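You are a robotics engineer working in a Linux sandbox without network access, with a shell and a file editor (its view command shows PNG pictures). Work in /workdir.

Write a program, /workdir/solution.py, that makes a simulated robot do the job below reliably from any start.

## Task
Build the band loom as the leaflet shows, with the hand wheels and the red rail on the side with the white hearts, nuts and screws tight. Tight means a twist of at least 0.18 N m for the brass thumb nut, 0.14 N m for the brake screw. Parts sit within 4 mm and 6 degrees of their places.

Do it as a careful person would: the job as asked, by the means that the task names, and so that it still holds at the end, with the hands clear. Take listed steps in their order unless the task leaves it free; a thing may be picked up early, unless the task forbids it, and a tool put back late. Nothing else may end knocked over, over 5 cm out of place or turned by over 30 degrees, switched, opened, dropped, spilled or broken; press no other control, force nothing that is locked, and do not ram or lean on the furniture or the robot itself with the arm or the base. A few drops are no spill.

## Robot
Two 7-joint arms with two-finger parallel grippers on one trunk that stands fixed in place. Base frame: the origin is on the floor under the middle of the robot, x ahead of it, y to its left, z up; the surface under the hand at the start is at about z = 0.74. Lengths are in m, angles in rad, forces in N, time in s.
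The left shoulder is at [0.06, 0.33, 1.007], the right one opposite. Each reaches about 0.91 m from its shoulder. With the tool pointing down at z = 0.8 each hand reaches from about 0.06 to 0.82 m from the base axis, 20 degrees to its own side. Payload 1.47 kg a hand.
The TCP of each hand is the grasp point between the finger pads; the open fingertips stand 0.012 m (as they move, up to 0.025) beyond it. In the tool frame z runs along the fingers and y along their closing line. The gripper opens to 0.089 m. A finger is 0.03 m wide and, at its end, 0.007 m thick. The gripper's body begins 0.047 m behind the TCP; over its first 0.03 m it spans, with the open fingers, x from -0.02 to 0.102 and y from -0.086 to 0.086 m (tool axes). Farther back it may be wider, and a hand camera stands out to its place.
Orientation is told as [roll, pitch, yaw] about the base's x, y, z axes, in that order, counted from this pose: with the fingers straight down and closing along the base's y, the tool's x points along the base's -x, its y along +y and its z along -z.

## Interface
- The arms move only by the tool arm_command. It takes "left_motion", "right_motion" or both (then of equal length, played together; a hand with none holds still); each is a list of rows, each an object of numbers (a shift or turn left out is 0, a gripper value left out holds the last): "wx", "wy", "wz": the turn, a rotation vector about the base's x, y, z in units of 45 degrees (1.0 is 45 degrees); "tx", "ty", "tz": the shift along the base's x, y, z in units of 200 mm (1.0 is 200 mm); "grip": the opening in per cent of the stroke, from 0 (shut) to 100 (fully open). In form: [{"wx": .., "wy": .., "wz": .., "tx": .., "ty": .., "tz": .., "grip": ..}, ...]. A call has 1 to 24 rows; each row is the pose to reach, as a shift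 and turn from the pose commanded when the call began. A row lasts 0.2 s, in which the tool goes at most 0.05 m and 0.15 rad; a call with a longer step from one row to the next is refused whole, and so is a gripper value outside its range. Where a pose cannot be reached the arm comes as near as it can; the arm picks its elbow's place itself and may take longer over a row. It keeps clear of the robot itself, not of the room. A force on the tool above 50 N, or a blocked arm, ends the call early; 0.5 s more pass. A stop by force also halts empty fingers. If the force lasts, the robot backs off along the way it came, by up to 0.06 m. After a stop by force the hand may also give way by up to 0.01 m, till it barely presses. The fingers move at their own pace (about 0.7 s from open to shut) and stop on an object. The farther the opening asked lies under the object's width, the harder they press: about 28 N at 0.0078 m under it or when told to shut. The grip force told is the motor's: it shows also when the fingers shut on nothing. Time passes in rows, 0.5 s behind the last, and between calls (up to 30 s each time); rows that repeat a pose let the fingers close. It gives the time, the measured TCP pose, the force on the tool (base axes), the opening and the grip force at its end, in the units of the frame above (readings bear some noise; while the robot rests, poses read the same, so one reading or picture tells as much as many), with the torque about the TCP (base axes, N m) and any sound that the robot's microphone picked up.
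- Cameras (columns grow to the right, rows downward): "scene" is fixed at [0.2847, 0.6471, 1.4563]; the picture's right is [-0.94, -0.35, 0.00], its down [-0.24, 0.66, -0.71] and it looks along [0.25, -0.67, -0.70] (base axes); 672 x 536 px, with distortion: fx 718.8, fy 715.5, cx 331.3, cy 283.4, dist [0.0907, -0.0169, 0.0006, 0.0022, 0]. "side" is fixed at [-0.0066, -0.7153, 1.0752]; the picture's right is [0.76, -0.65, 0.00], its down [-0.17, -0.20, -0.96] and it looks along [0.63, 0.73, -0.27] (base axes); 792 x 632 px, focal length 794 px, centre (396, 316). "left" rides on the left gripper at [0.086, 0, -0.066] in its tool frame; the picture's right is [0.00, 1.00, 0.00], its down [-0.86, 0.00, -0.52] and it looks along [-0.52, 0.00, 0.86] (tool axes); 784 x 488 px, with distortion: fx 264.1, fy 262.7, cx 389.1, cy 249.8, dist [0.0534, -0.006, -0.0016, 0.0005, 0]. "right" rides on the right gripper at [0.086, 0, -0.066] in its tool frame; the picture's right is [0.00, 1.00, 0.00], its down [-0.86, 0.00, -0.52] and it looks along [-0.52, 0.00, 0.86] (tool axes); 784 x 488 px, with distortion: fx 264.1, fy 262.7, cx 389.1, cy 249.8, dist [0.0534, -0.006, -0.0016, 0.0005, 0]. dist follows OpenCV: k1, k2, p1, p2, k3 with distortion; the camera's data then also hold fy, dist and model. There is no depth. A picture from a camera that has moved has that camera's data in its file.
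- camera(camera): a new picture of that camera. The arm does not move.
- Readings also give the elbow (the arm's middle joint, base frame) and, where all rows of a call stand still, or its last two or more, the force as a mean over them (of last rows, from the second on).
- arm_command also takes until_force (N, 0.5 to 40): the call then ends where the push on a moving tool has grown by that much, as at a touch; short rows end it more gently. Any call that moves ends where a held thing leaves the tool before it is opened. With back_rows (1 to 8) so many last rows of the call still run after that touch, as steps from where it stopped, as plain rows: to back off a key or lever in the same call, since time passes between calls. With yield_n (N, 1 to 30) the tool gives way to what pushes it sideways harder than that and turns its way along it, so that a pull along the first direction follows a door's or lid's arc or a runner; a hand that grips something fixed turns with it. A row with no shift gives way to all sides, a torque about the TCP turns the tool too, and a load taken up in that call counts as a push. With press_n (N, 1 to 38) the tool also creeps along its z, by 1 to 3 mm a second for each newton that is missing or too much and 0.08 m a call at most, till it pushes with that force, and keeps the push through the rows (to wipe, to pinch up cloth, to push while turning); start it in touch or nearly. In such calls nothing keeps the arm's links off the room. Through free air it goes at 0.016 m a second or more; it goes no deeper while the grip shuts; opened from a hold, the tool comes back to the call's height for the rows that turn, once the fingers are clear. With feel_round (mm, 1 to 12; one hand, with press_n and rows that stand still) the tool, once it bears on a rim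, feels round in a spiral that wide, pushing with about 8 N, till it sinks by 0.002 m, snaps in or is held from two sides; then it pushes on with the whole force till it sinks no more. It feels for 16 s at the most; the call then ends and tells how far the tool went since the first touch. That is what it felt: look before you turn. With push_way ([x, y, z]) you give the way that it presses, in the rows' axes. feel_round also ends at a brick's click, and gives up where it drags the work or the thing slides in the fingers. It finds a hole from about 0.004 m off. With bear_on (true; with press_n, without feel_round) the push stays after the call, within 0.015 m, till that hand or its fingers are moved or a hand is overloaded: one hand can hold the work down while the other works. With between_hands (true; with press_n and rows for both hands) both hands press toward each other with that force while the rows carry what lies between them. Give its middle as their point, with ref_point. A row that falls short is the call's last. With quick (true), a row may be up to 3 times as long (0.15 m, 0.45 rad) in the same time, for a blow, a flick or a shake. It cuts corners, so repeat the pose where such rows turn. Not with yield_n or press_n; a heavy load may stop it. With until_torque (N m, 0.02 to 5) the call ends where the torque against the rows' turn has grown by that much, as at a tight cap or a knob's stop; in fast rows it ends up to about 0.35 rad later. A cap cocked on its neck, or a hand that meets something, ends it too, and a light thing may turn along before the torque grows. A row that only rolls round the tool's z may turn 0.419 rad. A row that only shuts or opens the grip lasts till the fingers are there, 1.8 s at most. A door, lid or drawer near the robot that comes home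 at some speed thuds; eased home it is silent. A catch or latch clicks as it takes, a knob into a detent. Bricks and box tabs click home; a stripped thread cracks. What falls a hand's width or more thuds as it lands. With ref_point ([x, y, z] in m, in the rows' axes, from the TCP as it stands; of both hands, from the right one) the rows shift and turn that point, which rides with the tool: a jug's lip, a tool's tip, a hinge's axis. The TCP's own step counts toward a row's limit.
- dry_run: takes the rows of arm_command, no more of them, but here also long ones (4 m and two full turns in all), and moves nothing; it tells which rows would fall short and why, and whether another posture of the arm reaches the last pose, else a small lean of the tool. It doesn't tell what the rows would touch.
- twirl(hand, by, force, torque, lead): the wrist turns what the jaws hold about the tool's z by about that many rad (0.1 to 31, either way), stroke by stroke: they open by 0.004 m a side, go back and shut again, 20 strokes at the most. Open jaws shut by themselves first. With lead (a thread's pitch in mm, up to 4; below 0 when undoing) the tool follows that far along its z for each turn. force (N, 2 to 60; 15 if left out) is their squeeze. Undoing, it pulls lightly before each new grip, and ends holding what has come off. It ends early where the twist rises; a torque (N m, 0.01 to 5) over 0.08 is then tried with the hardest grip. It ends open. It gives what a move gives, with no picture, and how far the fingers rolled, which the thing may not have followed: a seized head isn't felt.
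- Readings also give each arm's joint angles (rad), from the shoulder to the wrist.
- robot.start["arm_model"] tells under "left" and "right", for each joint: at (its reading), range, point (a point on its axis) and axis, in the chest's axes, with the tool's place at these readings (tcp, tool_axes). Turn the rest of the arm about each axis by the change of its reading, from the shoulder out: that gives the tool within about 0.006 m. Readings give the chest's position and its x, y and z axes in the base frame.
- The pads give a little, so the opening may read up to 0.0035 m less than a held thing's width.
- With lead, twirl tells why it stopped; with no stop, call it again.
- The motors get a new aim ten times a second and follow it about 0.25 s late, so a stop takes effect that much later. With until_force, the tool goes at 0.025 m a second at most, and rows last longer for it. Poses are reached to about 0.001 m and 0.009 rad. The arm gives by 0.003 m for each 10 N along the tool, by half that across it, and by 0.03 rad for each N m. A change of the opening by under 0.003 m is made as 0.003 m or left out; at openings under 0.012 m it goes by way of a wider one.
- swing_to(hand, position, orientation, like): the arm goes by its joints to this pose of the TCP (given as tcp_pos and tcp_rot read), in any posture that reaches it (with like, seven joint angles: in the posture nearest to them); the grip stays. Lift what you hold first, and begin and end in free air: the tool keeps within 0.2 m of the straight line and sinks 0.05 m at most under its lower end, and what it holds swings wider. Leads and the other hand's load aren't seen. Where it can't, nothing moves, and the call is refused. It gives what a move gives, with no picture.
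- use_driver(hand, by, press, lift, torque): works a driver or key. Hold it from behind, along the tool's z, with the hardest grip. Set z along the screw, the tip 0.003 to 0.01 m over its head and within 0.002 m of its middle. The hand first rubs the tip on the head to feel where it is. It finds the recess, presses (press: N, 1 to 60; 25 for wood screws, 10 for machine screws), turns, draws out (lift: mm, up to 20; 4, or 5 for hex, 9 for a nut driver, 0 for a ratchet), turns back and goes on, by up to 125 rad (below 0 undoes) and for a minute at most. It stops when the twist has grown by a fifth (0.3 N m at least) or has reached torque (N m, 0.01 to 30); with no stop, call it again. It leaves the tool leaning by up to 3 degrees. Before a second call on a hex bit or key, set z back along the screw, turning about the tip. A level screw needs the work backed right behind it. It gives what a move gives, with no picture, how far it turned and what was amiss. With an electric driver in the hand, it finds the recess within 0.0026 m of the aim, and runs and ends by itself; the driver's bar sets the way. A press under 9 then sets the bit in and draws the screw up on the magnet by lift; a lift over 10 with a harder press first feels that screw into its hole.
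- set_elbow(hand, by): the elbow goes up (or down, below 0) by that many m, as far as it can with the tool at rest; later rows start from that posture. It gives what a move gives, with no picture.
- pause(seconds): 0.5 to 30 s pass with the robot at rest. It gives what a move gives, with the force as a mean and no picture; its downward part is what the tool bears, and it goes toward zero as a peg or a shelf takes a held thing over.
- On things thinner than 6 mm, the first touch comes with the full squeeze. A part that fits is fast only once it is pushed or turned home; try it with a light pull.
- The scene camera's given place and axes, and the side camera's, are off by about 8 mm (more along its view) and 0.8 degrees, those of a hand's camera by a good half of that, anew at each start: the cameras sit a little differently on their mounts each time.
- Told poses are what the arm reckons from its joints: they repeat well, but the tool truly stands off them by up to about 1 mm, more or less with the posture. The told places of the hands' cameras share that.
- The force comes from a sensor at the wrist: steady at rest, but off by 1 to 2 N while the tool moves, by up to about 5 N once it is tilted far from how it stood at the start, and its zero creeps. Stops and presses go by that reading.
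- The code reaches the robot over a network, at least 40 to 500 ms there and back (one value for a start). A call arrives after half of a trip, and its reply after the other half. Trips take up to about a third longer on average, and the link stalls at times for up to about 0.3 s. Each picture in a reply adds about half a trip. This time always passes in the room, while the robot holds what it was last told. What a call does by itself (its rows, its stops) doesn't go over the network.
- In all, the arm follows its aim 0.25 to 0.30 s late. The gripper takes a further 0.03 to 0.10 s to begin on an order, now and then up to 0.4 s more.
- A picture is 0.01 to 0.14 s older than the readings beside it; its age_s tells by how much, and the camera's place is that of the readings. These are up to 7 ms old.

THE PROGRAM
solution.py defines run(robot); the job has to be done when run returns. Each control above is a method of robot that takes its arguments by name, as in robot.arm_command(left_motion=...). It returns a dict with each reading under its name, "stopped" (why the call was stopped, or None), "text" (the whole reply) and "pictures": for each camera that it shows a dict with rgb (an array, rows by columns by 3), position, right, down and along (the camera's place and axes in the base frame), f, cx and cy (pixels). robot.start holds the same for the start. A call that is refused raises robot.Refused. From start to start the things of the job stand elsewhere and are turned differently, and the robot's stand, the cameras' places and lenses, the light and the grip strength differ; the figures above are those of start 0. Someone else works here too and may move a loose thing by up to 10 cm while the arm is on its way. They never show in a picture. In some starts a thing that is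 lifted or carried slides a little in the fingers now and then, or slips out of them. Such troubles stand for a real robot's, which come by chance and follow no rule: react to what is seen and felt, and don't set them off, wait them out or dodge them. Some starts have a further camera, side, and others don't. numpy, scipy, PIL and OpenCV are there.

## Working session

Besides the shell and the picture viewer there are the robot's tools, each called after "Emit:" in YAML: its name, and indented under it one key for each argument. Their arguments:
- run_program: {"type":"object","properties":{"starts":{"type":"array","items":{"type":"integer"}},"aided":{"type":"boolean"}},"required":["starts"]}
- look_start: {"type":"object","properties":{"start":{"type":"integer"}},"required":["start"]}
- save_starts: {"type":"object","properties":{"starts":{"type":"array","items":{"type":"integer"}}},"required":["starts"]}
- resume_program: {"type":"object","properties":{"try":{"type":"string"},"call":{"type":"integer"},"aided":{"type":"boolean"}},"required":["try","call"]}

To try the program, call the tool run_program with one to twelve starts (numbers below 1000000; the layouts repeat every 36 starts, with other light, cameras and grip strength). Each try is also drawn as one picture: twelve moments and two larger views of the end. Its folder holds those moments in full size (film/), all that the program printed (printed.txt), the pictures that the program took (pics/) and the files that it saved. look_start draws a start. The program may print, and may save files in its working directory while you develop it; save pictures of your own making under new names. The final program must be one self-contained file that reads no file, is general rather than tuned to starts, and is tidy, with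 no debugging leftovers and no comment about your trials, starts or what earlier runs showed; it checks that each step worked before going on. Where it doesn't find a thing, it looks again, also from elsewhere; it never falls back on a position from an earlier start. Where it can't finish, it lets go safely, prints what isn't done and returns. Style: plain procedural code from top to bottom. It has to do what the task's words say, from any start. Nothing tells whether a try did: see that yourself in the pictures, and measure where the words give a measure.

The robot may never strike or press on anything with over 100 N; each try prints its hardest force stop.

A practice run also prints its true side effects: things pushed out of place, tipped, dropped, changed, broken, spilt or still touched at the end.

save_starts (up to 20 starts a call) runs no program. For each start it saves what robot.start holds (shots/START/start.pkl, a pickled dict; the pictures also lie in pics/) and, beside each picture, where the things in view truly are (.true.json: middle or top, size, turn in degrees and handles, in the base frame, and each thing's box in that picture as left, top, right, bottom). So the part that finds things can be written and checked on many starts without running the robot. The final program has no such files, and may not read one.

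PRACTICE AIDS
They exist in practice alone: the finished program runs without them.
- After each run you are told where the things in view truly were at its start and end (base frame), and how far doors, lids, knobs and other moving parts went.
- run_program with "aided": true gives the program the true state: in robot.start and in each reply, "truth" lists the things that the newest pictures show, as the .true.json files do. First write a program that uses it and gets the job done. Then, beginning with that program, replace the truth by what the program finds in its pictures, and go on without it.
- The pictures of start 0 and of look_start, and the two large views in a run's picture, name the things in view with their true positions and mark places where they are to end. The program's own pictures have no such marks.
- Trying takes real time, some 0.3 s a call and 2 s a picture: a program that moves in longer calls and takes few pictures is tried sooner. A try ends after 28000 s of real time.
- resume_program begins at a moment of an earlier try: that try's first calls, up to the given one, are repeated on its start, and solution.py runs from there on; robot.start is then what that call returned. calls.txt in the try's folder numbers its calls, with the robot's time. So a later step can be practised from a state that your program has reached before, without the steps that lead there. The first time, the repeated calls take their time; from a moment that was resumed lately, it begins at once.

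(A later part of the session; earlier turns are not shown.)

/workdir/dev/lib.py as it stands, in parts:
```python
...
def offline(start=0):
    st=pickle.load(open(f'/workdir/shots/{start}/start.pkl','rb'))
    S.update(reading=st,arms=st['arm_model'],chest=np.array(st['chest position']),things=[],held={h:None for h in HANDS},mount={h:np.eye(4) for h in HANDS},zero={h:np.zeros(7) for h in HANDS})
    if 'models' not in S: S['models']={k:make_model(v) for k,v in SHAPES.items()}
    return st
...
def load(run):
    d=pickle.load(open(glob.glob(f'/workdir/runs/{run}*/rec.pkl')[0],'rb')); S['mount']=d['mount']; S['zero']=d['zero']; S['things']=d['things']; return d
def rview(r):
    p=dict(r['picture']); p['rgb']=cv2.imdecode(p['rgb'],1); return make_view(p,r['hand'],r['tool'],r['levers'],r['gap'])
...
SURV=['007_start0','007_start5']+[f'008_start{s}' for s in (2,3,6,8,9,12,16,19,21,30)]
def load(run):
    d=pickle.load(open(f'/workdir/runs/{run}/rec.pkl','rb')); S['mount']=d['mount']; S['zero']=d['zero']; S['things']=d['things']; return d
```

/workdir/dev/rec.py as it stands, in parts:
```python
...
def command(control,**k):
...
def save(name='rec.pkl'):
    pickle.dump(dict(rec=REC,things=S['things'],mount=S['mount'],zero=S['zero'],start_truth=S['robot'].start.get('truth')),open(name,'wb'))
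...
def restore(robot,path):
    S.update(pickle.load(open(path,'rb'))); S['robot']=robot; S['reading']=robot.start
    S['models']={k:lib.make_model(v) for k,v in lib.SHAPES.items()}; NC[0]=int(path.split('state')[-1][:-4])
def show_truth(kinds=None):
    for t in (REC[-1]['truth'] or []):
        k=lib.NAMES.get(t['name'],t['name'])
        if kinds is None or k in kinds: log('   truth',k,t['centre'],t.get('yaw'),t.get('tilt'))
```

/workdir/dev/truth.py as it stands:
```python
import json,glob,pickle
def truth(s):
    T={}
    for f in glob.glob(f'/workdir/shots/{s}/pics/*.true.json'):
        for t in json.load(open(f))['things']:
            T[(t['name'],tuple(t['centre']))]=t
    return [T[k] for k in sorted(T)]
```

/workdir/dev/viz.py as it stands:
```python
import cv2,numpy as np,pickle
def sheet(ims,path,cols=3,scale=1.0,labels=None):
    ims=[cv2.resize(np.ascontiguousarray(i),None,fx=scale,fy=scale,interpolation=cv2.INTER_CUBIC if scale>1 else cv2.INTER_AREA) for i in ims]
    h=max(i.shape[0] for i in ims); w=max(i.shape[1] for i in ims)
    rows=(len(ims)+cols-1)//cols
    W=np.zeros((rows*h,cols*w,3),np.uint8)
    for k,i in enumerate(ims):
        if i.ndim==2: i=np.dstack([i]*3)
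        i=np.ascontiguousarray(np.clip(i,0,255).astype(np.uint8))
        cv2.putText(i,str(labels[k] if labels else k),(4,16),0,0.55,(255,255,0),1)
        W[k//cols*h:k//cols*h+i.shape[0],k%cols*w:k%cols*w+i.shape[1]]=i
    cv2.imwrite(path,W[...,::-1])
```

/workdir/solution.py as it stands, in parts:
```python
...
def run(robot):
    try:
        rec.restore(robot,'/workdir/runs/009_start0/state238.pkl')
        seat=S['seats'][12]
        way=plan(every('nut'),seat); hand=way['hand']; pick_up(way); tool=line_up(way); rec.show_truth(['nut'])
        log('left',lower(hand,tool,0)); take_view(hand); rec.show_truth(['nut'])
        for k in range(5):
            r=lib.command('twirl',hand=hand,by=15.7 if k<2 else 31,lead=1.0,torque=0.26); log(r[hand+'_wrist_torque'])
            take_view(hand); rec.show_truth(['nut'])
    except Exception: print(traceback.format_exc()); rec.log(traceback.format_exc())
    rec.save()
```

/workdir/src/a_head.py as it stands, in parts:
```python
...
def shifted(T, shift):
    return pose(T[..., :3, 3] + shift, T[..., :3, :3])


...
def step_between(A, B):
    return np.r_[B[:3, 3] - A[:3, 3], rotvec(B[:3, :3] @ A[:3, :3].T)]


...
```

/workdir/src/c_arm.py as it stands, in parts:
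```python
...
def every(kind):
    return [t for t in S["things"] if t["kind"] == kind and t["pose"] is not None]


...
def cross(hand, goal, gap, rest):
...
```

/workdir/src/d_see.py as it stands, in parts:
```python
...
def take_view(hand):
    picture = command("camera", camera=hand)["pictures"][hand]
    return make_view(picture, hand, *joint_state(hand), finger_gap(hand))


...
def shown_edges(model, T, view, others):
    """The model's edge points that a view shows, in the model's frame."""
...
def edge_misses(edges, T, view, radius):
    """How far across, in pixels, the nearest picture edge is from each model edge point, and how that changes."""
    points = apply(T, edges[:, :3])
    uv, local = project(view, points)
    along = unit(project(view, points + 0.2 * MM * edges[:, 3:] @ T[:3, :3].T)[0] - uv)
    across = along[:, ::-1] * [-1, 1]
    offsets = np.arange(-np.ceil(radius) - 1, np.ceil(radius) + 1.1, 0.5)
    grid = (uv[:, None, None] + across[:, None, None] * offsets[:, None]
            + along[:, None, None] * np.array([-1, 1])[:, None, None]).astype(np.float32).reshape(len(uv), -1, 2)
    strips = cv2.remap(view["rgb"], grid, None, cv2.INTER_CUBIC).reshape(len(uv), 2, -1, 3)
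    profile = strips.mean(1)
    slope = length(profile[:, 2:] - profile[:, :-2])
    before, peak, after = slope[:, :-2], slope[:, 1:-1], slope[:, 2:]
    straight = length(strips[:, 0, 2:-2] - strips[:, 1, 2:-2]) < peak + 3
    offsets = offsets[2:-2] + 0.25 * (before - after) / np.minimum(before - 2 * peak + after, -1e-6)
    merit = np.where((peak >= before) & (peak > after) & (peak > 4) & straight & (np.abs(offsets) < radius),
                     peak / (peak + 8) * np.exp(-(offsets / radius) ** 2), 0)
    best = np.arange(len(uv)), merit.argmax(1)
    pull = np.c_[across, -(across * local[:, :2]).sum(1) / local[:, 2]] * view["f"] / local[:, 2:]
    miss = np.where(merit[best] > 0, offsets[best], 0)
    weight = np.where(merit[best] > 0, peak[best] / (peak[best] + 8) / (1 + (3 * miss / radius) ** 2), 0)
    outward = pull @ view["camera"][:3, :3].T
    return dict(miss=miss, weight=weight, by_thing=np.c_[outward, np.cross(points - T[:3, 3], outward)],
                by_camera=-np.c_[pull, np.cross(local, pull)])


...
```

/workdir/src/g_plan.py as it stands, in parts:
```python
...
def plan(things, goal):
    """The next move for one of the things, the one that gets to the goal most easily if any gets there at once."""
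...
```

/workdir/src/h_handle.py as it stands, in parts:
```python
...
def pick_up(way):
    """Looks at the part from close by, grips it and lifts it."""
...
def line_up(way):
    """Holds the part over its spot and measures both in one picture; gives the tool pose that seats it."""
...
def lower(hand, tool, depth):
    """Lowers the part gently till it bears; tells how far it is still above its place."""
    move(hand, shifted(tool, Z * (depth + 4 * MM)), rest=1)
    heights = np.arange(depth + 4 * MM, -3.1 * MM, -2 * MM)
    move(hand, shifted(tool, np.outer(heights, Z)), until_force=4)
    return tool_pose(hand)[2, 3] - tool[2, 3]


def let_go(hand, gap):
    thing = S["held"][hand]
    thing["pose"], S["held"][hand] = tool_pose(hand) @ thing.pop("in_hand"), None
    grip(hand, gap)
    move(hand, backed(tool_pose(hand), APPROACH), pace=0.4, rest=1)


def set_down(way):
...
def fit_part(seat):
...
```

View /workdir/pics/a.png

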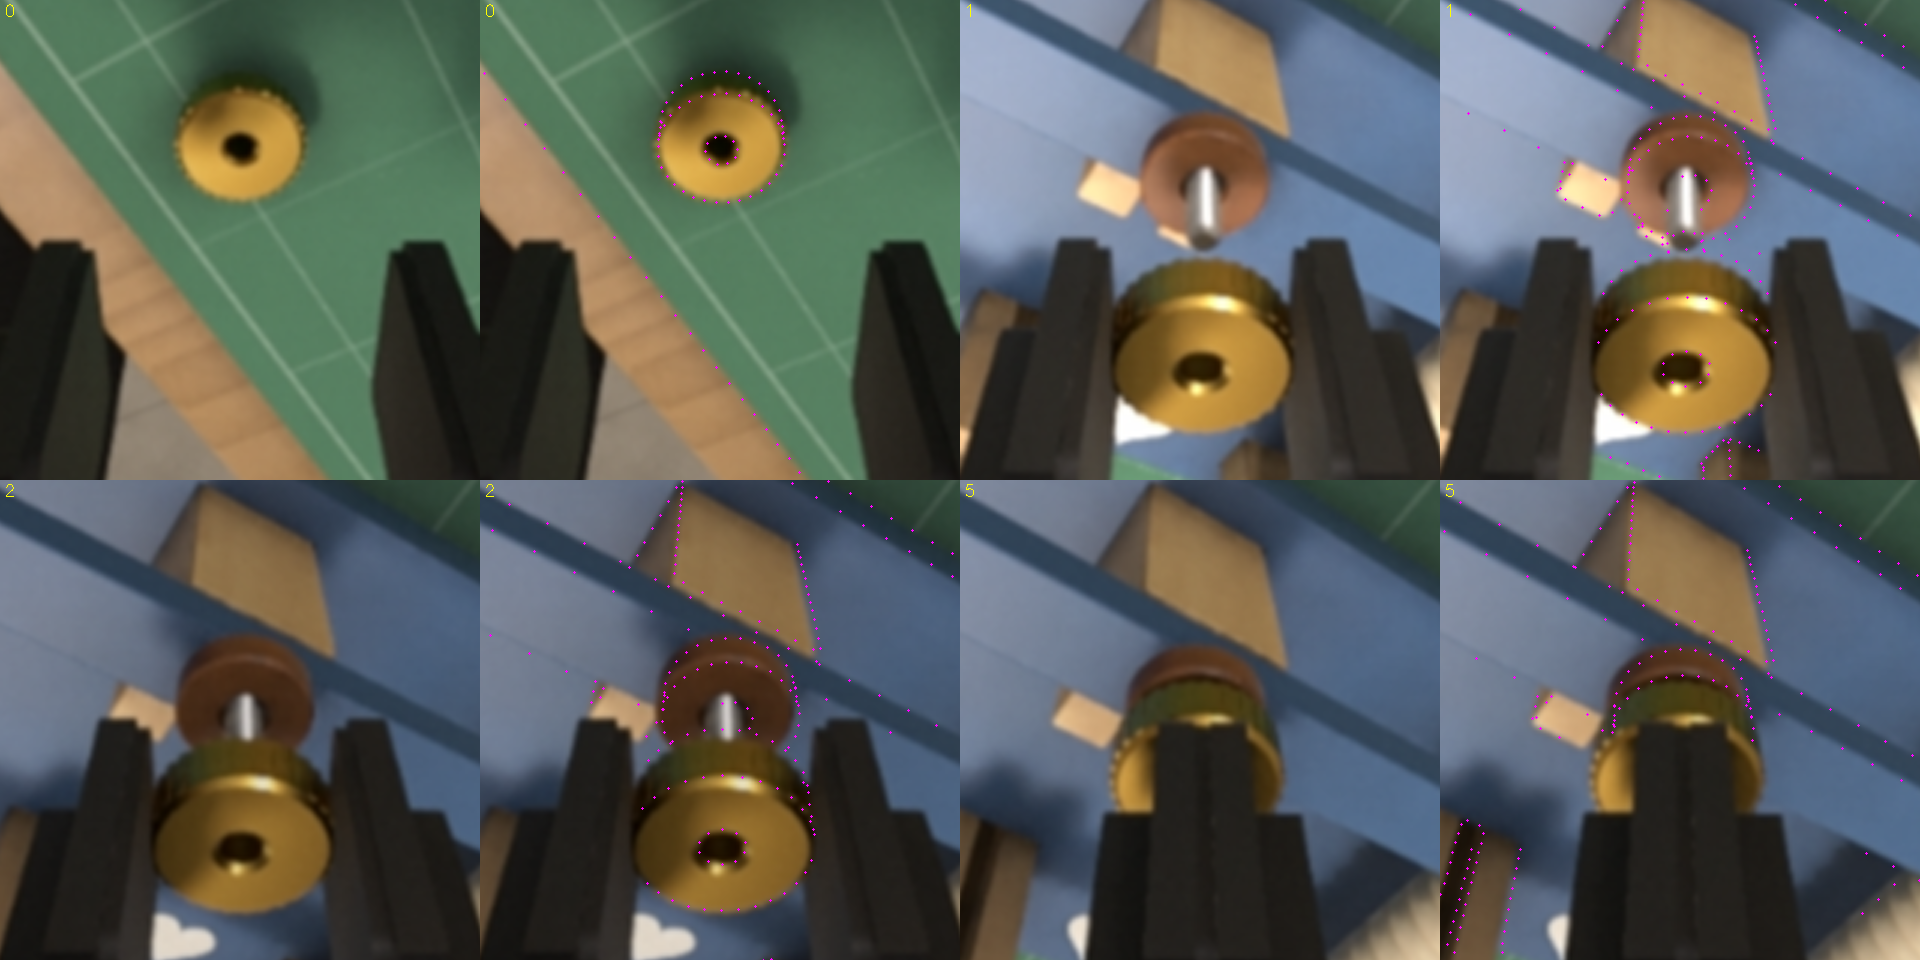

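```bash
cd /workdir/dev; cat > t11.py <<'EOF'
from lib import *
offline()
# groups of base top edges: outward normal offsets
def groups(e):
    p=e[:,:3]*1000; alongx=np.abs(e[:,3])>.5; ax,ay=np.abs(p[:,0]),np.abs(p[:,1]); G=np.zeros((len(e),10,3))
    nx=np.c_[np.sign(p[:,0]),0*ax,0*ax]; ny=np.c_[0*ax,np.sign(p[:,1]),0*ax]
    for k,(m,n) in enumerate([(~alongx&(ax>89),nx),(alongx&(ay>149),ny),(~alongx&(ay>50)&(ax>70)&(ax<80),nx),(~alongx&(ay>50)&(ax<65),nx),(alongx&(ay>120)&(ay<130),ny),(alongx&(ay>90)&(ay<100),ny),(~alongx&(ay<20)&(ax>70)&(ax<80),nx),(~alongx&(ay<20)&(ax<45),nx),(alongx&(ay<20),ny)]): G[m,k]=n[m]
    G[:,9,2]=1
    return G
out=[]
for run in SURV+['009_start0']:
    d=load(run); S['things']=S['things'][:2]; V=[rview(r) for r in d['rec'][:19]]; base=S['things'][0]
    prior=np.diag(1/np.square([1,1,1e-6,1e-6,1e-6,1]+2*([0.0015]*6+[0.0003]*7)+[.01]*10))
    H,g=prior.copy(),prior@np.concatenate([np.zeros(6),*[np.r_[step_between(S['mount'][h],np.eye(4)),-S['zero'][h]] for h in HANDS],np.zeros(10)])
    for view in V:
        edges=shown_edges(S['models']['base'],base['pose'],view,[]); edges=edges[np.abs(edges[:,2])<1e-4]
        if len(edges)<30: continue
        e=edge_misses(edges,base['pose'],view,2.5); shift,spin=view['levers'][:3].T,view['levers'][3:].T
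        bj=-e['by_thing']@np.c_[shift+np.cross(spin,base['pose'][:3,3]-view['tool'][:3,3]),spin].T
        J=np.hstack([e['by_thing']]+[np.c_[e['by_camera'],bj]*(view['hand']==h) for h in HANDS]+[np.einsum('nkj,nj->nk',groups(edges),e['by_thing'][:,:3])])
        H,g=H+J.T*e['weight']@J,g+J.T*e['weight']@e['miss']
    x=np.linalg.solve(H,g)[-10:]*1000; x2=np.linalg.solve(H[:-1,:-1],g[:-1])[-9:]*1000; out.append(np.r_[x,x2]); print(run,x.round(1),x2.round(1))
print('outx outy cxo cxi cyo cyi mxo mxi my z'); print(np.mean(out,0).round(2)); print(np.std(out,0).round(2))
EOF
OMP_NUM_THREADS=1 python3 t11.py
```

```text
007_start0 [-0.1 -0.3 -0.2  0.1 -0.3 -0.1 -0.1  0.  -0.   1.4] [-0.  -0.2 -0.2  0.1 -0.3 -0.  -0.   0.1 -0. ]
007_start5 [-0.1 -0.2 -0.1 -0.  -0.1 -0.   0.  -0.1  0.1  1.2] [-0.1 -0.2 -0.1  0.  -0.  -0.   0.  -0.1  0.1]
008_start2 [-0.1 -0.1 -0.1  0.   0.  -0.   0.1 -0.   0.1  1.1] [-0.  -0.1 -0.   0.1  0.1  0.1  0.1 -0.   0.1]
008_start3 [-0.  -0.1 -0.2  0.1 -0.1  0.1 -0.   0.1  0.   0.6] [-0.  -0.1 -0.2  0.1 -0.1  0.1 -0.   0.1 -0. ]
008_start6 [ 0.  -0.  -0.1  0.1 -0.   0.1  0.   0.  -0.   0.7] [ 0.   0.  -0.1  0.2 -0.   0.1  0.   0.  -0. ]
008_start8 [-0.1 -0.2 -0.1  0.1 -0.1 -0.  -0.   0.   0.   0.9] [-0.1 -0.2 -0.1  0.1 -0.1 -0.   0.   0.   0. ]
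008_start9 [-0.3 -0.5 -0.2 -0.1 -0.3 -0.3 -0.1 -0.1  0.   1.8] [-0.2 -0.3 -0.1 -0.  -0.1 -0.1  0.  -0.1  0.1]
008_start12 [-0.2 -0.4 -0.1 -0.  -0.2 -0.1  0.  -0.   0.   1.3] [-0.1 -0.2 -0.1  0.  -0.1 -0.   0.   0.   0. ]
008_start16 [-0.1 -0.2 -0.1 -0.  -0.  -0.   0.1 -0.   0.1  0.9] [-0.1 -0.2 -0.   0.  -0.1 -0.   0.1 -0.   0.1]
008_start19 [-0.1 -0.3 -0.1  0.  -0.2 -0.1 -0.  -0.  -0.   1.5] [-0.1 -0.2 -0.1  0.  -0.1 -0.  -0.   0.  -0. ]
008_start21 [-0.2 -0.5 -0.2 -0.  -0.2 -0.2 -0.1 -0.   0.   1.6] [-0.1 -0.3 -0.1  0.1 -0.1 -0.1 -0.   0.   0. ]
008_start30 [ 0.  -0.1 -0.1  0.2 -0.1  0.1 -0.   0.1 -0.   1.1] [ 0.1 -0.  -0.1  0.2  0.   0.1  0.   0.2  0. ]
009_start0 [-0.1 -0.4 -0.3  0.1 -0.3 -0.1 -0.1  0.  -0.   1.5] [-0.1 -0.3 -0.2  0.1 -0.3 -0.  -0.1  0.  -0. ]
outx outy cxo cxi cyo cyi mxo mxi my z
[-0.1  -0.26 -0.14  0.04 -0.15 -0.04 -0.02  0.01  0.02  1.19 -0.05 -0.18 -0.1   0.07 -0.1   0.    0.01  0.03  0.02]
[0.08 0.14 0.07 0.08 0.11 0.1  0.05 0.06 0.04 0.35 0.07 0.11 0.07 0.07 0.1  0.08 0.05 0.06 0.04]
```

```bash
cd /workdir; grep -A12 "PLAN red rail" runs/009_start0/log.txt | tail -1 | cut -c1-200;  grep -B4 "left 14.3" runs/009_start0/log.txt | cut -c15-420; cat > solution.py <<'EOF'
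import sys; sys.path.insert(0,'/workdir/dev')
import lib,rec,traceback
from lib import *
log=rec.log
def tw(hand,kind,torque):
    for k in range(5):
        r=lib.command('twirl',hand=hand,by=31,lead=1.0,torque=torque); log({a:b for a,b in r.items() if not a.startswith(('left_','right_','chest','text','truth','pictures'))})
        take_view(hand); rec.show_truth([kind])
        if r['stopped']: break
def run(robot):
    try:
        rec.restore(robot,'/workdir/runs/009_start0/state238.pkl')
        for seat in (S['seats'][13],S['seats'][14]):
            kind=seat['kind']
            while True:
                way=plan(every(kind),seat); hand=way['hand']; log('PLAN',kind,hand,way['cost'],way['spot'] is seat); pick_up(way)
                if way['spot'] is seat: break
                set_down(way); rec.show_truth([kind])
            tool=line_up(way); rec.show_truth([kind]); d=.016 if kind=='nut' else .018
            low=shifted(tool,-d*Z)
            log('left',lower(hand,low,d)); take_view(hand); rec.show_truth([kind])
            tw(hand,kind,seat['torque']); let_go(hand,.04); take_view(hand)
        fit_part(S['seats'][16]); rec.show_truth()
    except Exception: print(traceback.format_exc()); rec.log(traceback.format_exc())
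    rec.save()
EOF
```

```text
[  543  459.2] in hand 0.75 [ 0.5 -0.6 -0.1 -1.2  2.5 -1.6]
 in hand 0.75 [ 0.5 -0.6 -0.1 -1.2  2.5 -1.6]
 ref 0.59 [ 0.3  0.3 -0.   0.3  0.1  0.6]
 #186 arm_c l n=2  p=[442.7, -65.6, 891.9] r=[0, 0, 90] F=[-0.1, -0.3, -0.3] gap=18.0/28.1 ez=1.27 q3,5,7=[-0.0, 0.0, -0.8] 
 #187 arm_c l n=20 {'until_force': 4} p=[443.1, -66.6, 866.5] r=[0, 0, 90] F=[-0.7, 0.2, 0.6] gap=18.0/28.3 ez=1.26 q3,5,7=[-0.0, 0.0, -0.8] stopped in row 17 (left hand): the force on the tool changed by as much as was asked; the commanded pose now lies on the row's line, as far along as the tool got
 left 14.3
```

Emit:
resume_program:
  try: "009_start0"
  call: 238
  aided: true

```text
start 0: the program ran to its end; ended at 931 s after 81 calls; force stops 0; side effects: none; picture: runs/011_start0/film.png
truly, at the start (base frame, m): notched post middle [0.694, 0.022, 0.774], turned 49.0 degrees; notched post middle [0.54, 0.27, 0.782], turned -97.0 degrees; notched post middle [0.654, 0.354, 0.782], turned 150.0 degrees; notched post middle [0.657, 0.195, 0.782], turned 167.0 degrees; grooved post middle [0.524, 0.328, 0.782], turned -136.0 degrees; wooden washer middle [0.428, 0.187, 0.752], turned 14.0 degrees; grooved post middle [0.722, 0.253, 0.774], turned -70.0 degrees; wooden washer middle [0.487, 0.274, 0.752], turned 171.0 degrees; warp beam middle [0.512, -0.245, 0.77], turned -90.0 degrees; cloth beam middle [0.512, -0.315, 0.77], turned -90.0 degrees; brake rail middle [0.365, -0.02, 0.757], turned -90.0 degrees; plain rail middle [0.631, 0.026, 0.757], turned -94.0 degrees; rigid heddle middle [0.56, -0.405, 0.796], turned -90.0 degrees; brass thumb nut middle [0.317, -0.005, 0.755], turned -24.0 degrees; brass thumb nut middle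 [0.348, 0.255, 0.755], turned 123.0 degrees; brake screw middle [0.389, -0.33, 0.761], turned -70.0 degrees
truly, at the end (base frame, m): notched post middle [0.441, 0.089, 0.79], turned 90.0 degrees; notched post middle [0.577, 0.09, 0.79], turned -90.0 degrees; notched post middle [0.441, -0.131, 0.79], turned 90.0 degrees; notched post middle [0.577, -0.131, 0.79], turned 90.0 degrees; grooved post middle [0.45, -0.021, 0.79], turned 90.0 degrees; wooden washer middle [0.44, -0.02, 0.84], turned 45.0 degrees; grooved post middle [0.568, -0.021, 0.79], turned -90.0 degrees; wooden washer middle [0.577, -0.021, 0.84], turned 94.0 degrees; warp beam middle [0.502, 0.089, 0.81], turned -90.0 degrees; cloth beam middle [0.501, -0.13, 0.81], turned -90.0 degrees; brake rail middle [0.441, -0.021, 0.827], turned -91.0 degrees; plain rail middle [0.576, -0.02, 0.827], turned -90.0 degrees; rigid heddle middle [0.509, -0.02, 0.817], turned -90.0 degrees; brass thumb nut middle [0.317, -0.005, 0.755], turned -24.0 degrees; brass thumb nut middle [0.441, -0.02, 0.851], turned 94.0 degrees; brake screw middle [0.442, 0.089, 0.838], turned 5.0 degrees
```

```bash
cd /workdir/runs/011_start0; grep -v "0.317, -0.005\|0.348, 0.255\| picture " log.txt | sed 's/ez=.*\] //' | cut -c1-300 | tail -90
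```

```text
[  444  784.8] #259 arm_c r n=10  p=[391.4, -318.8, 839.6] r=[0, 0, -104] F=[0.5, 0.6, 1.0] gap=32.7/0.0 
[  445  784.8] pick screw 0.78 [  1.3  -0.6  -0.   -0.    0.  -27.3] [390.9, -331.1, 759.7] yaw 73.8 tilt 90.0
[  446  786.8] #261 arm_c r n=2  p=[393.8, -320.5, 819.4] r=[0, 0, -105] F=[0.2, 0.5, 1.0] gap=32.7/0.1 
[  448  789.7] #262 arm_c r n=5 {'until_force': 4} p=[393.4, -319.9, 779.6] r=[0, 0, -106] F=[0.1, 1.0, 1.0] gap=32.7/0.0 
[  449  791.0] #263 arm_c r n=1  p=[393.3, -319.9, 779.8] r=[0, 0, -106] F=[0.4, 1.0, 1.1] gap=25.2/27.9 
[  451  792.6] #264 arm_c r n=3  p=[393.1, -320.1, 809.8] r=[0, 0, -106] F=[0.9, 0.4, 0.8] gap=25.2/27.7 
[  457  797.6] #265 arm_c r n=20  p=[462.8, 206.5, 791.5] r=[0, 24, -135] F=[-0.2, 0.6, 0.9] gap=25.2/27.9 
[  458  797.6] in hand 0.78 [-0.8  0.1  0.1 -0.   2.  -0.8]
[  460  799.6] #267 arm_c r n=2  p=[461.7, 206.1, 783.6] r=[0, 24, -135] F=[0.1, 0.4, 0.8] gap=25.2/27.7 
[  463  801.3] #268 arm_c r n=4 {'until_force': 4} p=[462.8, 206.6, 778.7] r=[0, 24, -135] F=[0.6, 0.4, 2.0] gap=25.2/27.8 
[  463  801.3] left -1.3
[  466  802.6] #269 arm_c r n=1  p=[462.7, 206.5, 778.4] r=[0, 24, -135] F=[-0.1, 0.6, 0.8] gap=32.1/0.1 
[  468  804.6] #270 arm_c r n=5  p=[445.3, 189.6, 833.1] r=[0, 24, -135] F=[0.1, 0.2, 0.8] gap=32.1/0.0 
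[  469  804.6] placed 0.6 [ -0.3  -0.1   0.    0.1  -0.1 -27.4]
[  469  804.6]    truth screw [0.461, 0.205, 0.757] -112.0 61
[  474  804.6] PLAN screw left 4.790156998831638 False
[  480  815.3] #272 arm_c r n=20  p=[501.9, -392.1, 1025.3] r=[2, 8, 169] F=[-0.1, 0.4, 0.8] gap=32.1/0.0 
[  482  818.0] #273 arm_c r n=8  p=[329.7, -519.4, 1059.4] r=[0, -1, 145] F=[-0.2, 0.6, 1.2] gap=32.1/0.1 
[  484  821.6] #274 arm_c l n=13  p=[504.4, 244.6, 829.7] r=[0, -36, -137] F=[0.3, -0.3, -0.2] gap=40.5/0.0 
[  485  821.6] pick screw 0.84 [-1.1  0.1 -0.  -0.   0.   7.9] [460.0, 204.2, 756.8] yaw -136.3 tilt 66.0
[  486  823.5] #276 arm_c l n=2  p=[495.1, 237.5, 813.3] r=[0, -36, -136] F=[-0.3, -0.1, 0.0] gap=40.5/0.0 
[  488  826.5] #277 arm_c l n=5 {'until_force': 4} p=[478.5, 219.8, 780.6] r=[0, -36, -136] F=[-0.3, 0.3, -0.1] gap=40.5/0.0 
[  491  827.8] #278 arm_c l n=1  p=[478.7, 220.1, 780.8] r=[0, -36, -136] F=[-0.3, 0.3, 0.3] gap=25.2/28.6 
[  494  829.4] #279 arm_c l n=3  p=[478.8, 220.2, 811.2] r=[0, -36, -136] F=[-0.2, 0.2, -0.1] gap=25.2/28.4 
[  500  834.7] #280 arm_c l n=20  p=[540.9, -246.6, 957.4] r=[8, 16, 145] F=[-0.3, 0.1, -0.3] gap=25.2/28.1 
[  503  837.9] #281 arm_c l n=11  p=[434.6, -395.1, 831.5] r=[0, 30, 120] F=[-0.2, -0.4, -0.3] gap=25.2/27.4 
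[  505  837.9] in hand 0.73 [  0.6  -0.5   0.9  -1.3 -38.7  -0.8]
[  505  837.9] ref 0.37 [ 1.2 -0.4 -0.  -0.2 -0.1 -3.8]
[  506  839.9] #283 arm_c l n=2  p=[434.0, -395.2, 822.8] r=[0, 32, 120] F=[-0.1, -0.5, -0.5] gap=25.2/28.0 
[  511  842.2] #284 arm_c l n=15 {'until_force': 4} p=[433.8, -394.2, 817.6] r=[0, 32, 120] F=[-0.2, -0.2, -0.2] gap=25.2/28.3 stopped in row 7 (left hand): the force on the tool changed by as much as was asked; the commanded pose now lies on the row's line, as far along as the tool got
[  511  842.2] left 20.3
[  514  843.5] #285 arm_c l n=1  p=[433.9, -394.3, 817.8] r=[0, 32, 120] F=[0.2, -0.3, -0.4] gap=39.3/0.1 
[  515  845.5] #286 arm_c l n=5  p=[417.9, -367.2, 868.6] r=[0, 32, 120] F=[0.1, -0.3, -0.2] gap=39.3/0.0 
[  516  845.5] placed 0.97 [ 1.   0.6 -0.1 -0.7  1.4  0. ]
[  516  845.5]    truth screw [0.44, -0.404, 0.768] 133.0 0
[  517  845.5] PLAN screw right 1.9910521741509422 True
[  520  851.5] #288 arm_c l n=20  p=[622.2, 247.6, 1029.0] r=[-1, 15, 173] F=[0.6, -0.5, -0.1] gap=39.3/0.1 
[  523  855.2] #289 arm_c l n=13  p=[330.2, 518.6, 1061.4] r=[0, 0, -145] F=[0.0, -0.2, -0.5] gap=39.3/0.0 
[  525  858.0] #290 arm_c r n=9  p=[441.3, -404.0, 855.4] r=[0, 0, -180] F=[0.4, 0.6, 0.8] gap=38.7/0.1 
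[  526  858.0] pick screw 0.83 [-1.7  0.1  0.8  1.9  6.1 -0.1] [439.1, -404.6, 765.1] yaw 120.1 tilt 0.4
[  527  860.0] #292 arm_c r n=2  p=[438.8, -403.6, 835.5] r=[0, -1, 180] F=[0.4, 0.6, 1.0] gap=38.7/0.0 
[  529  862.9] #293 arm_c r n=5 {'until_force': 4} p=[439.4, -404.5, 795.3] r=[0, -1, -180] F=[0.4, 0.6, 1.0] gap=38.7/0.0 
[  531  864.2] #294 arm_c r n=1  p=[439.9, -404.4, 796.9] r=[0, -1, -180] F=[0.3, -1.0, 3.0] gap=25.5/27.3 
[  535  865.7] #295 arm_c r n=3  p=[439.6, -404.7, 829.7] r=[0, -1, -180] F=[0.1, 0.4, 0.8] gap=25.5/27.7 
[  539  870.3] #296 arm_c r n=18  p=[443.6, 90.3, 894.8] r=[0, 0, -135] F=[0.1, 0.9, 0.9] gap=25.5/27.9 
[  541  870.3] in hand 0.74 [-0.6 -0.2 -0.6 -1.7  6.9  0. ]
[  541  870.3] ref 0.65 [-1.   0.  -0.  -0.1  0.  -4.2]
[  541  870.3]    truth screw [0.443, 0.091, 0.866] 177.0 2
[  542  872.3] #298 arm_c r n=2  p=[443.3, 90.3, 886.5] r=[0, -1, -135] F=[0.2, 0.3, 0.9] gap=25.5/27.7 
[  547  874.8] #299 arm_c r n=13 {'until_force': 4} p=[444.0, 90.0, 880.0] r=[-1, -1, -135] F=[0.4, 0.7, 1.2] gap=25.5/28.2 stopped in row 8 (right hand): the force on the tool changed by as much as was asked; the commanded pose now lies on the row's line, as far along as the tool got
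[  547  874.8] left 0.015555899612769708
[  549  874.8]    truth screw [0.444, 0.09, 0.852] 177.0 1
[  575  895.9] #301 twirl r n=0 {'by': 31, 'lead': 1.0, 'torque': 0.2} p=[442.2, 88.1, 877.6] r=[0, 0, -115] F=[-0.1, 0.7, 1.5] gap=0.0/23.0 the grip shut on nothing
[  575  895.9]      ['fingers rolled: 2.793', 'strokes: 2', 'stopped: the grip shut on nothing']
[  575  895.9] {'stopped': 'the grip shut on nothing', 'time': 895.9, 'fingers rolled': 2.793, 'strokes': 2}
[  577  895.9]    truth screw [0.442, 0.089, 0.838] 6.0 0
[  581  898.1] #303 arm_c r n=1  p=[441.6, 88.6, 877.4] r=[0, 0, -115] F=[0.5, 0.1, 1.2] gap=39.9/0.1 
[  582  900.0] #304 arm_c r n=5  p=[442.4, 88.5, 937.3] r=[0, 0, -115] F=[0.4, 0.5, 1.0] gap=39.9/0.0 
[  584  900.0] PLAN heddle right 1.6 final
[  586  904.7] #306 arm_c r n=15  p=[559.0, -405.1, 911.1] r=[0, 0, -180] F=[0.2, 0.8, 1.0] gap=26.1/0.1 
[  587  904.7] pick heddle 0.76 [ 0.3 -0.2  0.  -0.1  0.1 -3.4] [560.0, -405.4, 794.5] yaw 90.1 tilt 0.0
[  588  906.7] #308 arm_c r n=2  p=[560.1, -404.1, 889.9] r=[0, 0, -180] F=[0.1, 0.8, 1.2] gap=26.1/0.0 
[  590  909.6] #309 arm_c r n=5 {'until_force': 4} p=[559.2, -404.7, 850.4] r=[0, 0, 180] F=[0.2, 0.6, 1.3] gap=26.1/0.0 
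[  592  911.0] #310 arm_c r n=1  p=[559.1, -404.7, 850.4] r=[0, 0, 180] F=[0.4, 0.6, 1.4] gap=12.0/27.5 
[  595  912.5] #311 arm_c r n=3  p=[558.9, -404.4, 880.5] r=[0, 0, 180] F=[-0.1, 0.5, 0.5] gap=12.0/27.8 
[  599  916.9] #312 arm_c r n=16  p=[509.8, -20.0, 936.7] r=[0, 0, -180] F=[0.2, 0.3, 0.9] gap=12.0/27.8 
[  601  916.9] in hand 0.81 [-0.5 -0.4 -0.5 -2.9 -5.6 -1.5]
[  601  916.9] ref 0.76 [-1.4 -0.2 -0.   0.2 -0.4 -1. ]
[  602  918.9] #314 arm_c r n=2  p=[507.7, -20.8, 927.8] r=[0, 0, 180] F=[0.6, 0.6, 1.2] gap=12.0/28.1 
[  607  923.8] #315 arm_c r n=20 {'until_force': 4} p=[508.3, -20.4, 891.2] r=[0, 0, -180] F=[0.2, 0.5, 0.8] gap=12.0/27.6 
[  614  927.4] #316 arm_c r n=12 {'until_force': 4} p=[508.1, -21.4, 871.3] r=[-1, 0, 180] F=[0.1, 0.7, 1.8] gap=12.0/27.8 stopped in row 12 (right hand): the force on the tool changed by as much as was asked; the commanded pose now lies on the row's line, as far along as the tool got
[  614  927.4] left 0.9
[  618  928.7] #317 arm_c r n=1  p=[508.1, -21.4, 871.2] r=[-1, 0, 180] F=[0.3, 1.0, 1.0] gap=26.1/0.0 
[  620  930.7] #318 arm_c r n=5  p=[507.3, -22.1, 930.7] r=[-1, 0, 180] F=[0.0, 0.9, 0.8] gap=26.1/0.1 
[  621  930.7] placed 0.59 [-1.3 -0.2  0.   0.  -0.  -7.9]
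[  621  930.7]    truth notched post [0.441, 0.089, 0.79] 90.0 0
[  621  930.7]    truth notched post [0.577, 0.09, 0.79] -90.0 0
[  621  930.7]    truth notched post [0.441, -0.131, 0.79] 90.0 0
[  621  930.7]    truth notched post [0.577, -0.131, 0.79] 90.0 0
[  621  930.7]    truth grooved post [0.45, -0.021, 0.79] 90.0 0
[  621  930.7]    truth washer [0.44, -0.02, 0.84] 45.0 0
[  621  930.7]    truth grooved post [0.568, -0.021, 0.79] -90.0 0
[  621  930.7]    truth washer [0.577, -0.021, 0.84] 94.0 0
[  621  930.7]    truth warp beam [0.502, 0.089, 0.81] -90.0 90
[  621  930.7]    truth cloth beam [0.501, -0.13, 0.81] -90.0 90
[  621  930.7]    truth red rail [0.441, -0.021, 0.827] -91.0 0
[  621  930.7]    truth blue rail [0.576, -0.02, 0.827] -90.0 0
[  621  930.7]    truth heddle [0.509, -0.02, 0.817] -90.0 0
[  621  930.7]    truth nut [0.441, -0.02, 0.851] 94.0 0
[  621  930.7]    truth screw [0.442, 0.089, 0.838] 5.0 0
```

```bash
cd /workdir/runs/011_start0; grep -v "0.317, -0.005\|0.348, 0.255\| picture " log.txt | sed 's/ez=.*\] //' | cut -c1-330 | sed -n 8,32p; cd /workdir/dev; grep -c picture ../runs/011_start0/log.txt; grep "picture" ../runs/011_start0/log.txt | cut -c15-50 | tr '\n' ';'
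```

```text
[   19  596.5] #245 arm_c r n=12  p=[440.9, -20.1, 900.1] r=[0, 0, -135] F=[-0.2, 0.9, 0.3] gap=26.1/27.5 
[   21  596.5] in hand 0.6 [-0.5 -0.1  0.5 -0.1 -5.1 -0. ]
[   21  596.5] ref 0.69 [-0.1  0.   0.  -0.4 -0.5 -1.1]
[   21  596.5]    truth nut [0.44, -0.021, 0.88] 108.0 1
[   23  598.6] #247 arm_c r n=2  p=[442.5, -19.6, 893.0] r=[0, 0, -135] F=[-0.1, 0.8, 0.8] gap=26.1/27.8 
[   29  601.5] #248 arm_c r n=12 {'until_force': 4} p=[442.4, -19.8, 877.4] r=[0, 0, -135] F=[0.5, 1.4, -1.7] gap=26.1/28.2 stopped in row 10 (right hand): the force on the tool changed by as much as was asked; the commanded pose now lies on the row's line, as far along as the tool got
[   29  601.5] left 0.004692254693933862
[   31  601.5]    truth nut [0.442, -0.021, 0.857] 109.0 0
[  179  664.4] #250 twirl r n=0 {'by': 31, 'lead': 1.0, 'torque': 0.26} p=[441.4, -21.1, 875.0] r=[-1, -1, 65] F=[0.3, 0.9, 0.6] gap=39.6/0.0 
[  179  664.4]      ['fingers rolled: 18.5', 'strokes: 7']
[  179  664.4] {'stopped': None, 'time': 664.4, 'fingers rolled': 18.5, 'strokes': 7}
[  180  664.4]    truth nut [0.441, -0.021, 0.854] 137.0 0
[  326  725.1] #252 twirl r n=0 {'by': 31, 'lead': 1.0, 'torque': 0.26} p=[440.0, -21.1, 872.2] r=[-1, 0, 65] F=[-0.1, 0.3, 0.8] gap=38.4/0.0 
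[  326  725.1]      ['fingers rolled: 15.708', 'strokes: 6']
[  326  725.1] {'stopped': None, 'time': 725.1, 'fingers rolled': 15.708, 'strokes': 6}
[  327  725.1]    truth nut [0.441, -0.021, 0.851] -43.0 0
[  411  760.9] #254 twirl r n=0 {'by': 31, 'lead': 1.0, 'torque': 0.26} p=[440.7, -20.1, 871.1] r=[1, 1, -122] F=[-0.1, 0.5, 1.1] gap=38.7/0.1 the twist at the wrist rose to the torque asked for
[  411  760.9]      ['fingers rolled: 3.962', 'strokes: 4', 'stopped: the twist at the wrist rose to the torque asked for']
[  411  760.9] {'stopped': 'the twist at the wrist rose to the torque asked for', 'time': 760.9, 'fingers rolled': 3.962, 'strokes': 4}
[  412  760.9]    truth nut [0.441, -0.021, 0.851] 94.0 0
[  413  762.7] #256 arm_c r n=1  p=[440.7, -20.0, 871.1] r=[1, 1, -122] F=[-0.2, 0.3, 1.1] gap=38.7/0.0 
[  414  764.6] #257 arm_c r n=5  p=[439.3, -20.8, 931.2] r=[0, 1, -122] F=[0.1, 0.6, 0.8] gap=38.7/0.1 
[  432  764.6] PLAN screw right 6.858347252545302 False
[  444  784.8] #259 arm_c r n=10  p=[391.4, -318.8, 839.6] r=[0, 0, -104] F=[0.5, 0.6, 1.0] gap=32.7/0.0 
[  445  784.8] pick screw 0.78 [  1.3  -0.6  -0.   -0.    0.  -27.3] [390.9, -331.1, 759.7] yaw 73.8 tilt 90.0
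21
 #240 picture 0 right; #246 picture 1 right; #249 picture 2 right; #251 picture 3 right; #253 picture 4 right; #255 picture 5 right; #258 picture 6 right; #260 picture 7 right; #266 picture 8 right; #271 picture 9 right; #275 picture 10 left; #282 picture 11 left; #287 picture 12 left; #291 picture 13 right; #297 picture 14 right; #300 picture 15 right; #302 picture 16 right; #305 picture 17 right; #307 picture 18 right; #313 picture 19 right; #319 picture 20 right;
```

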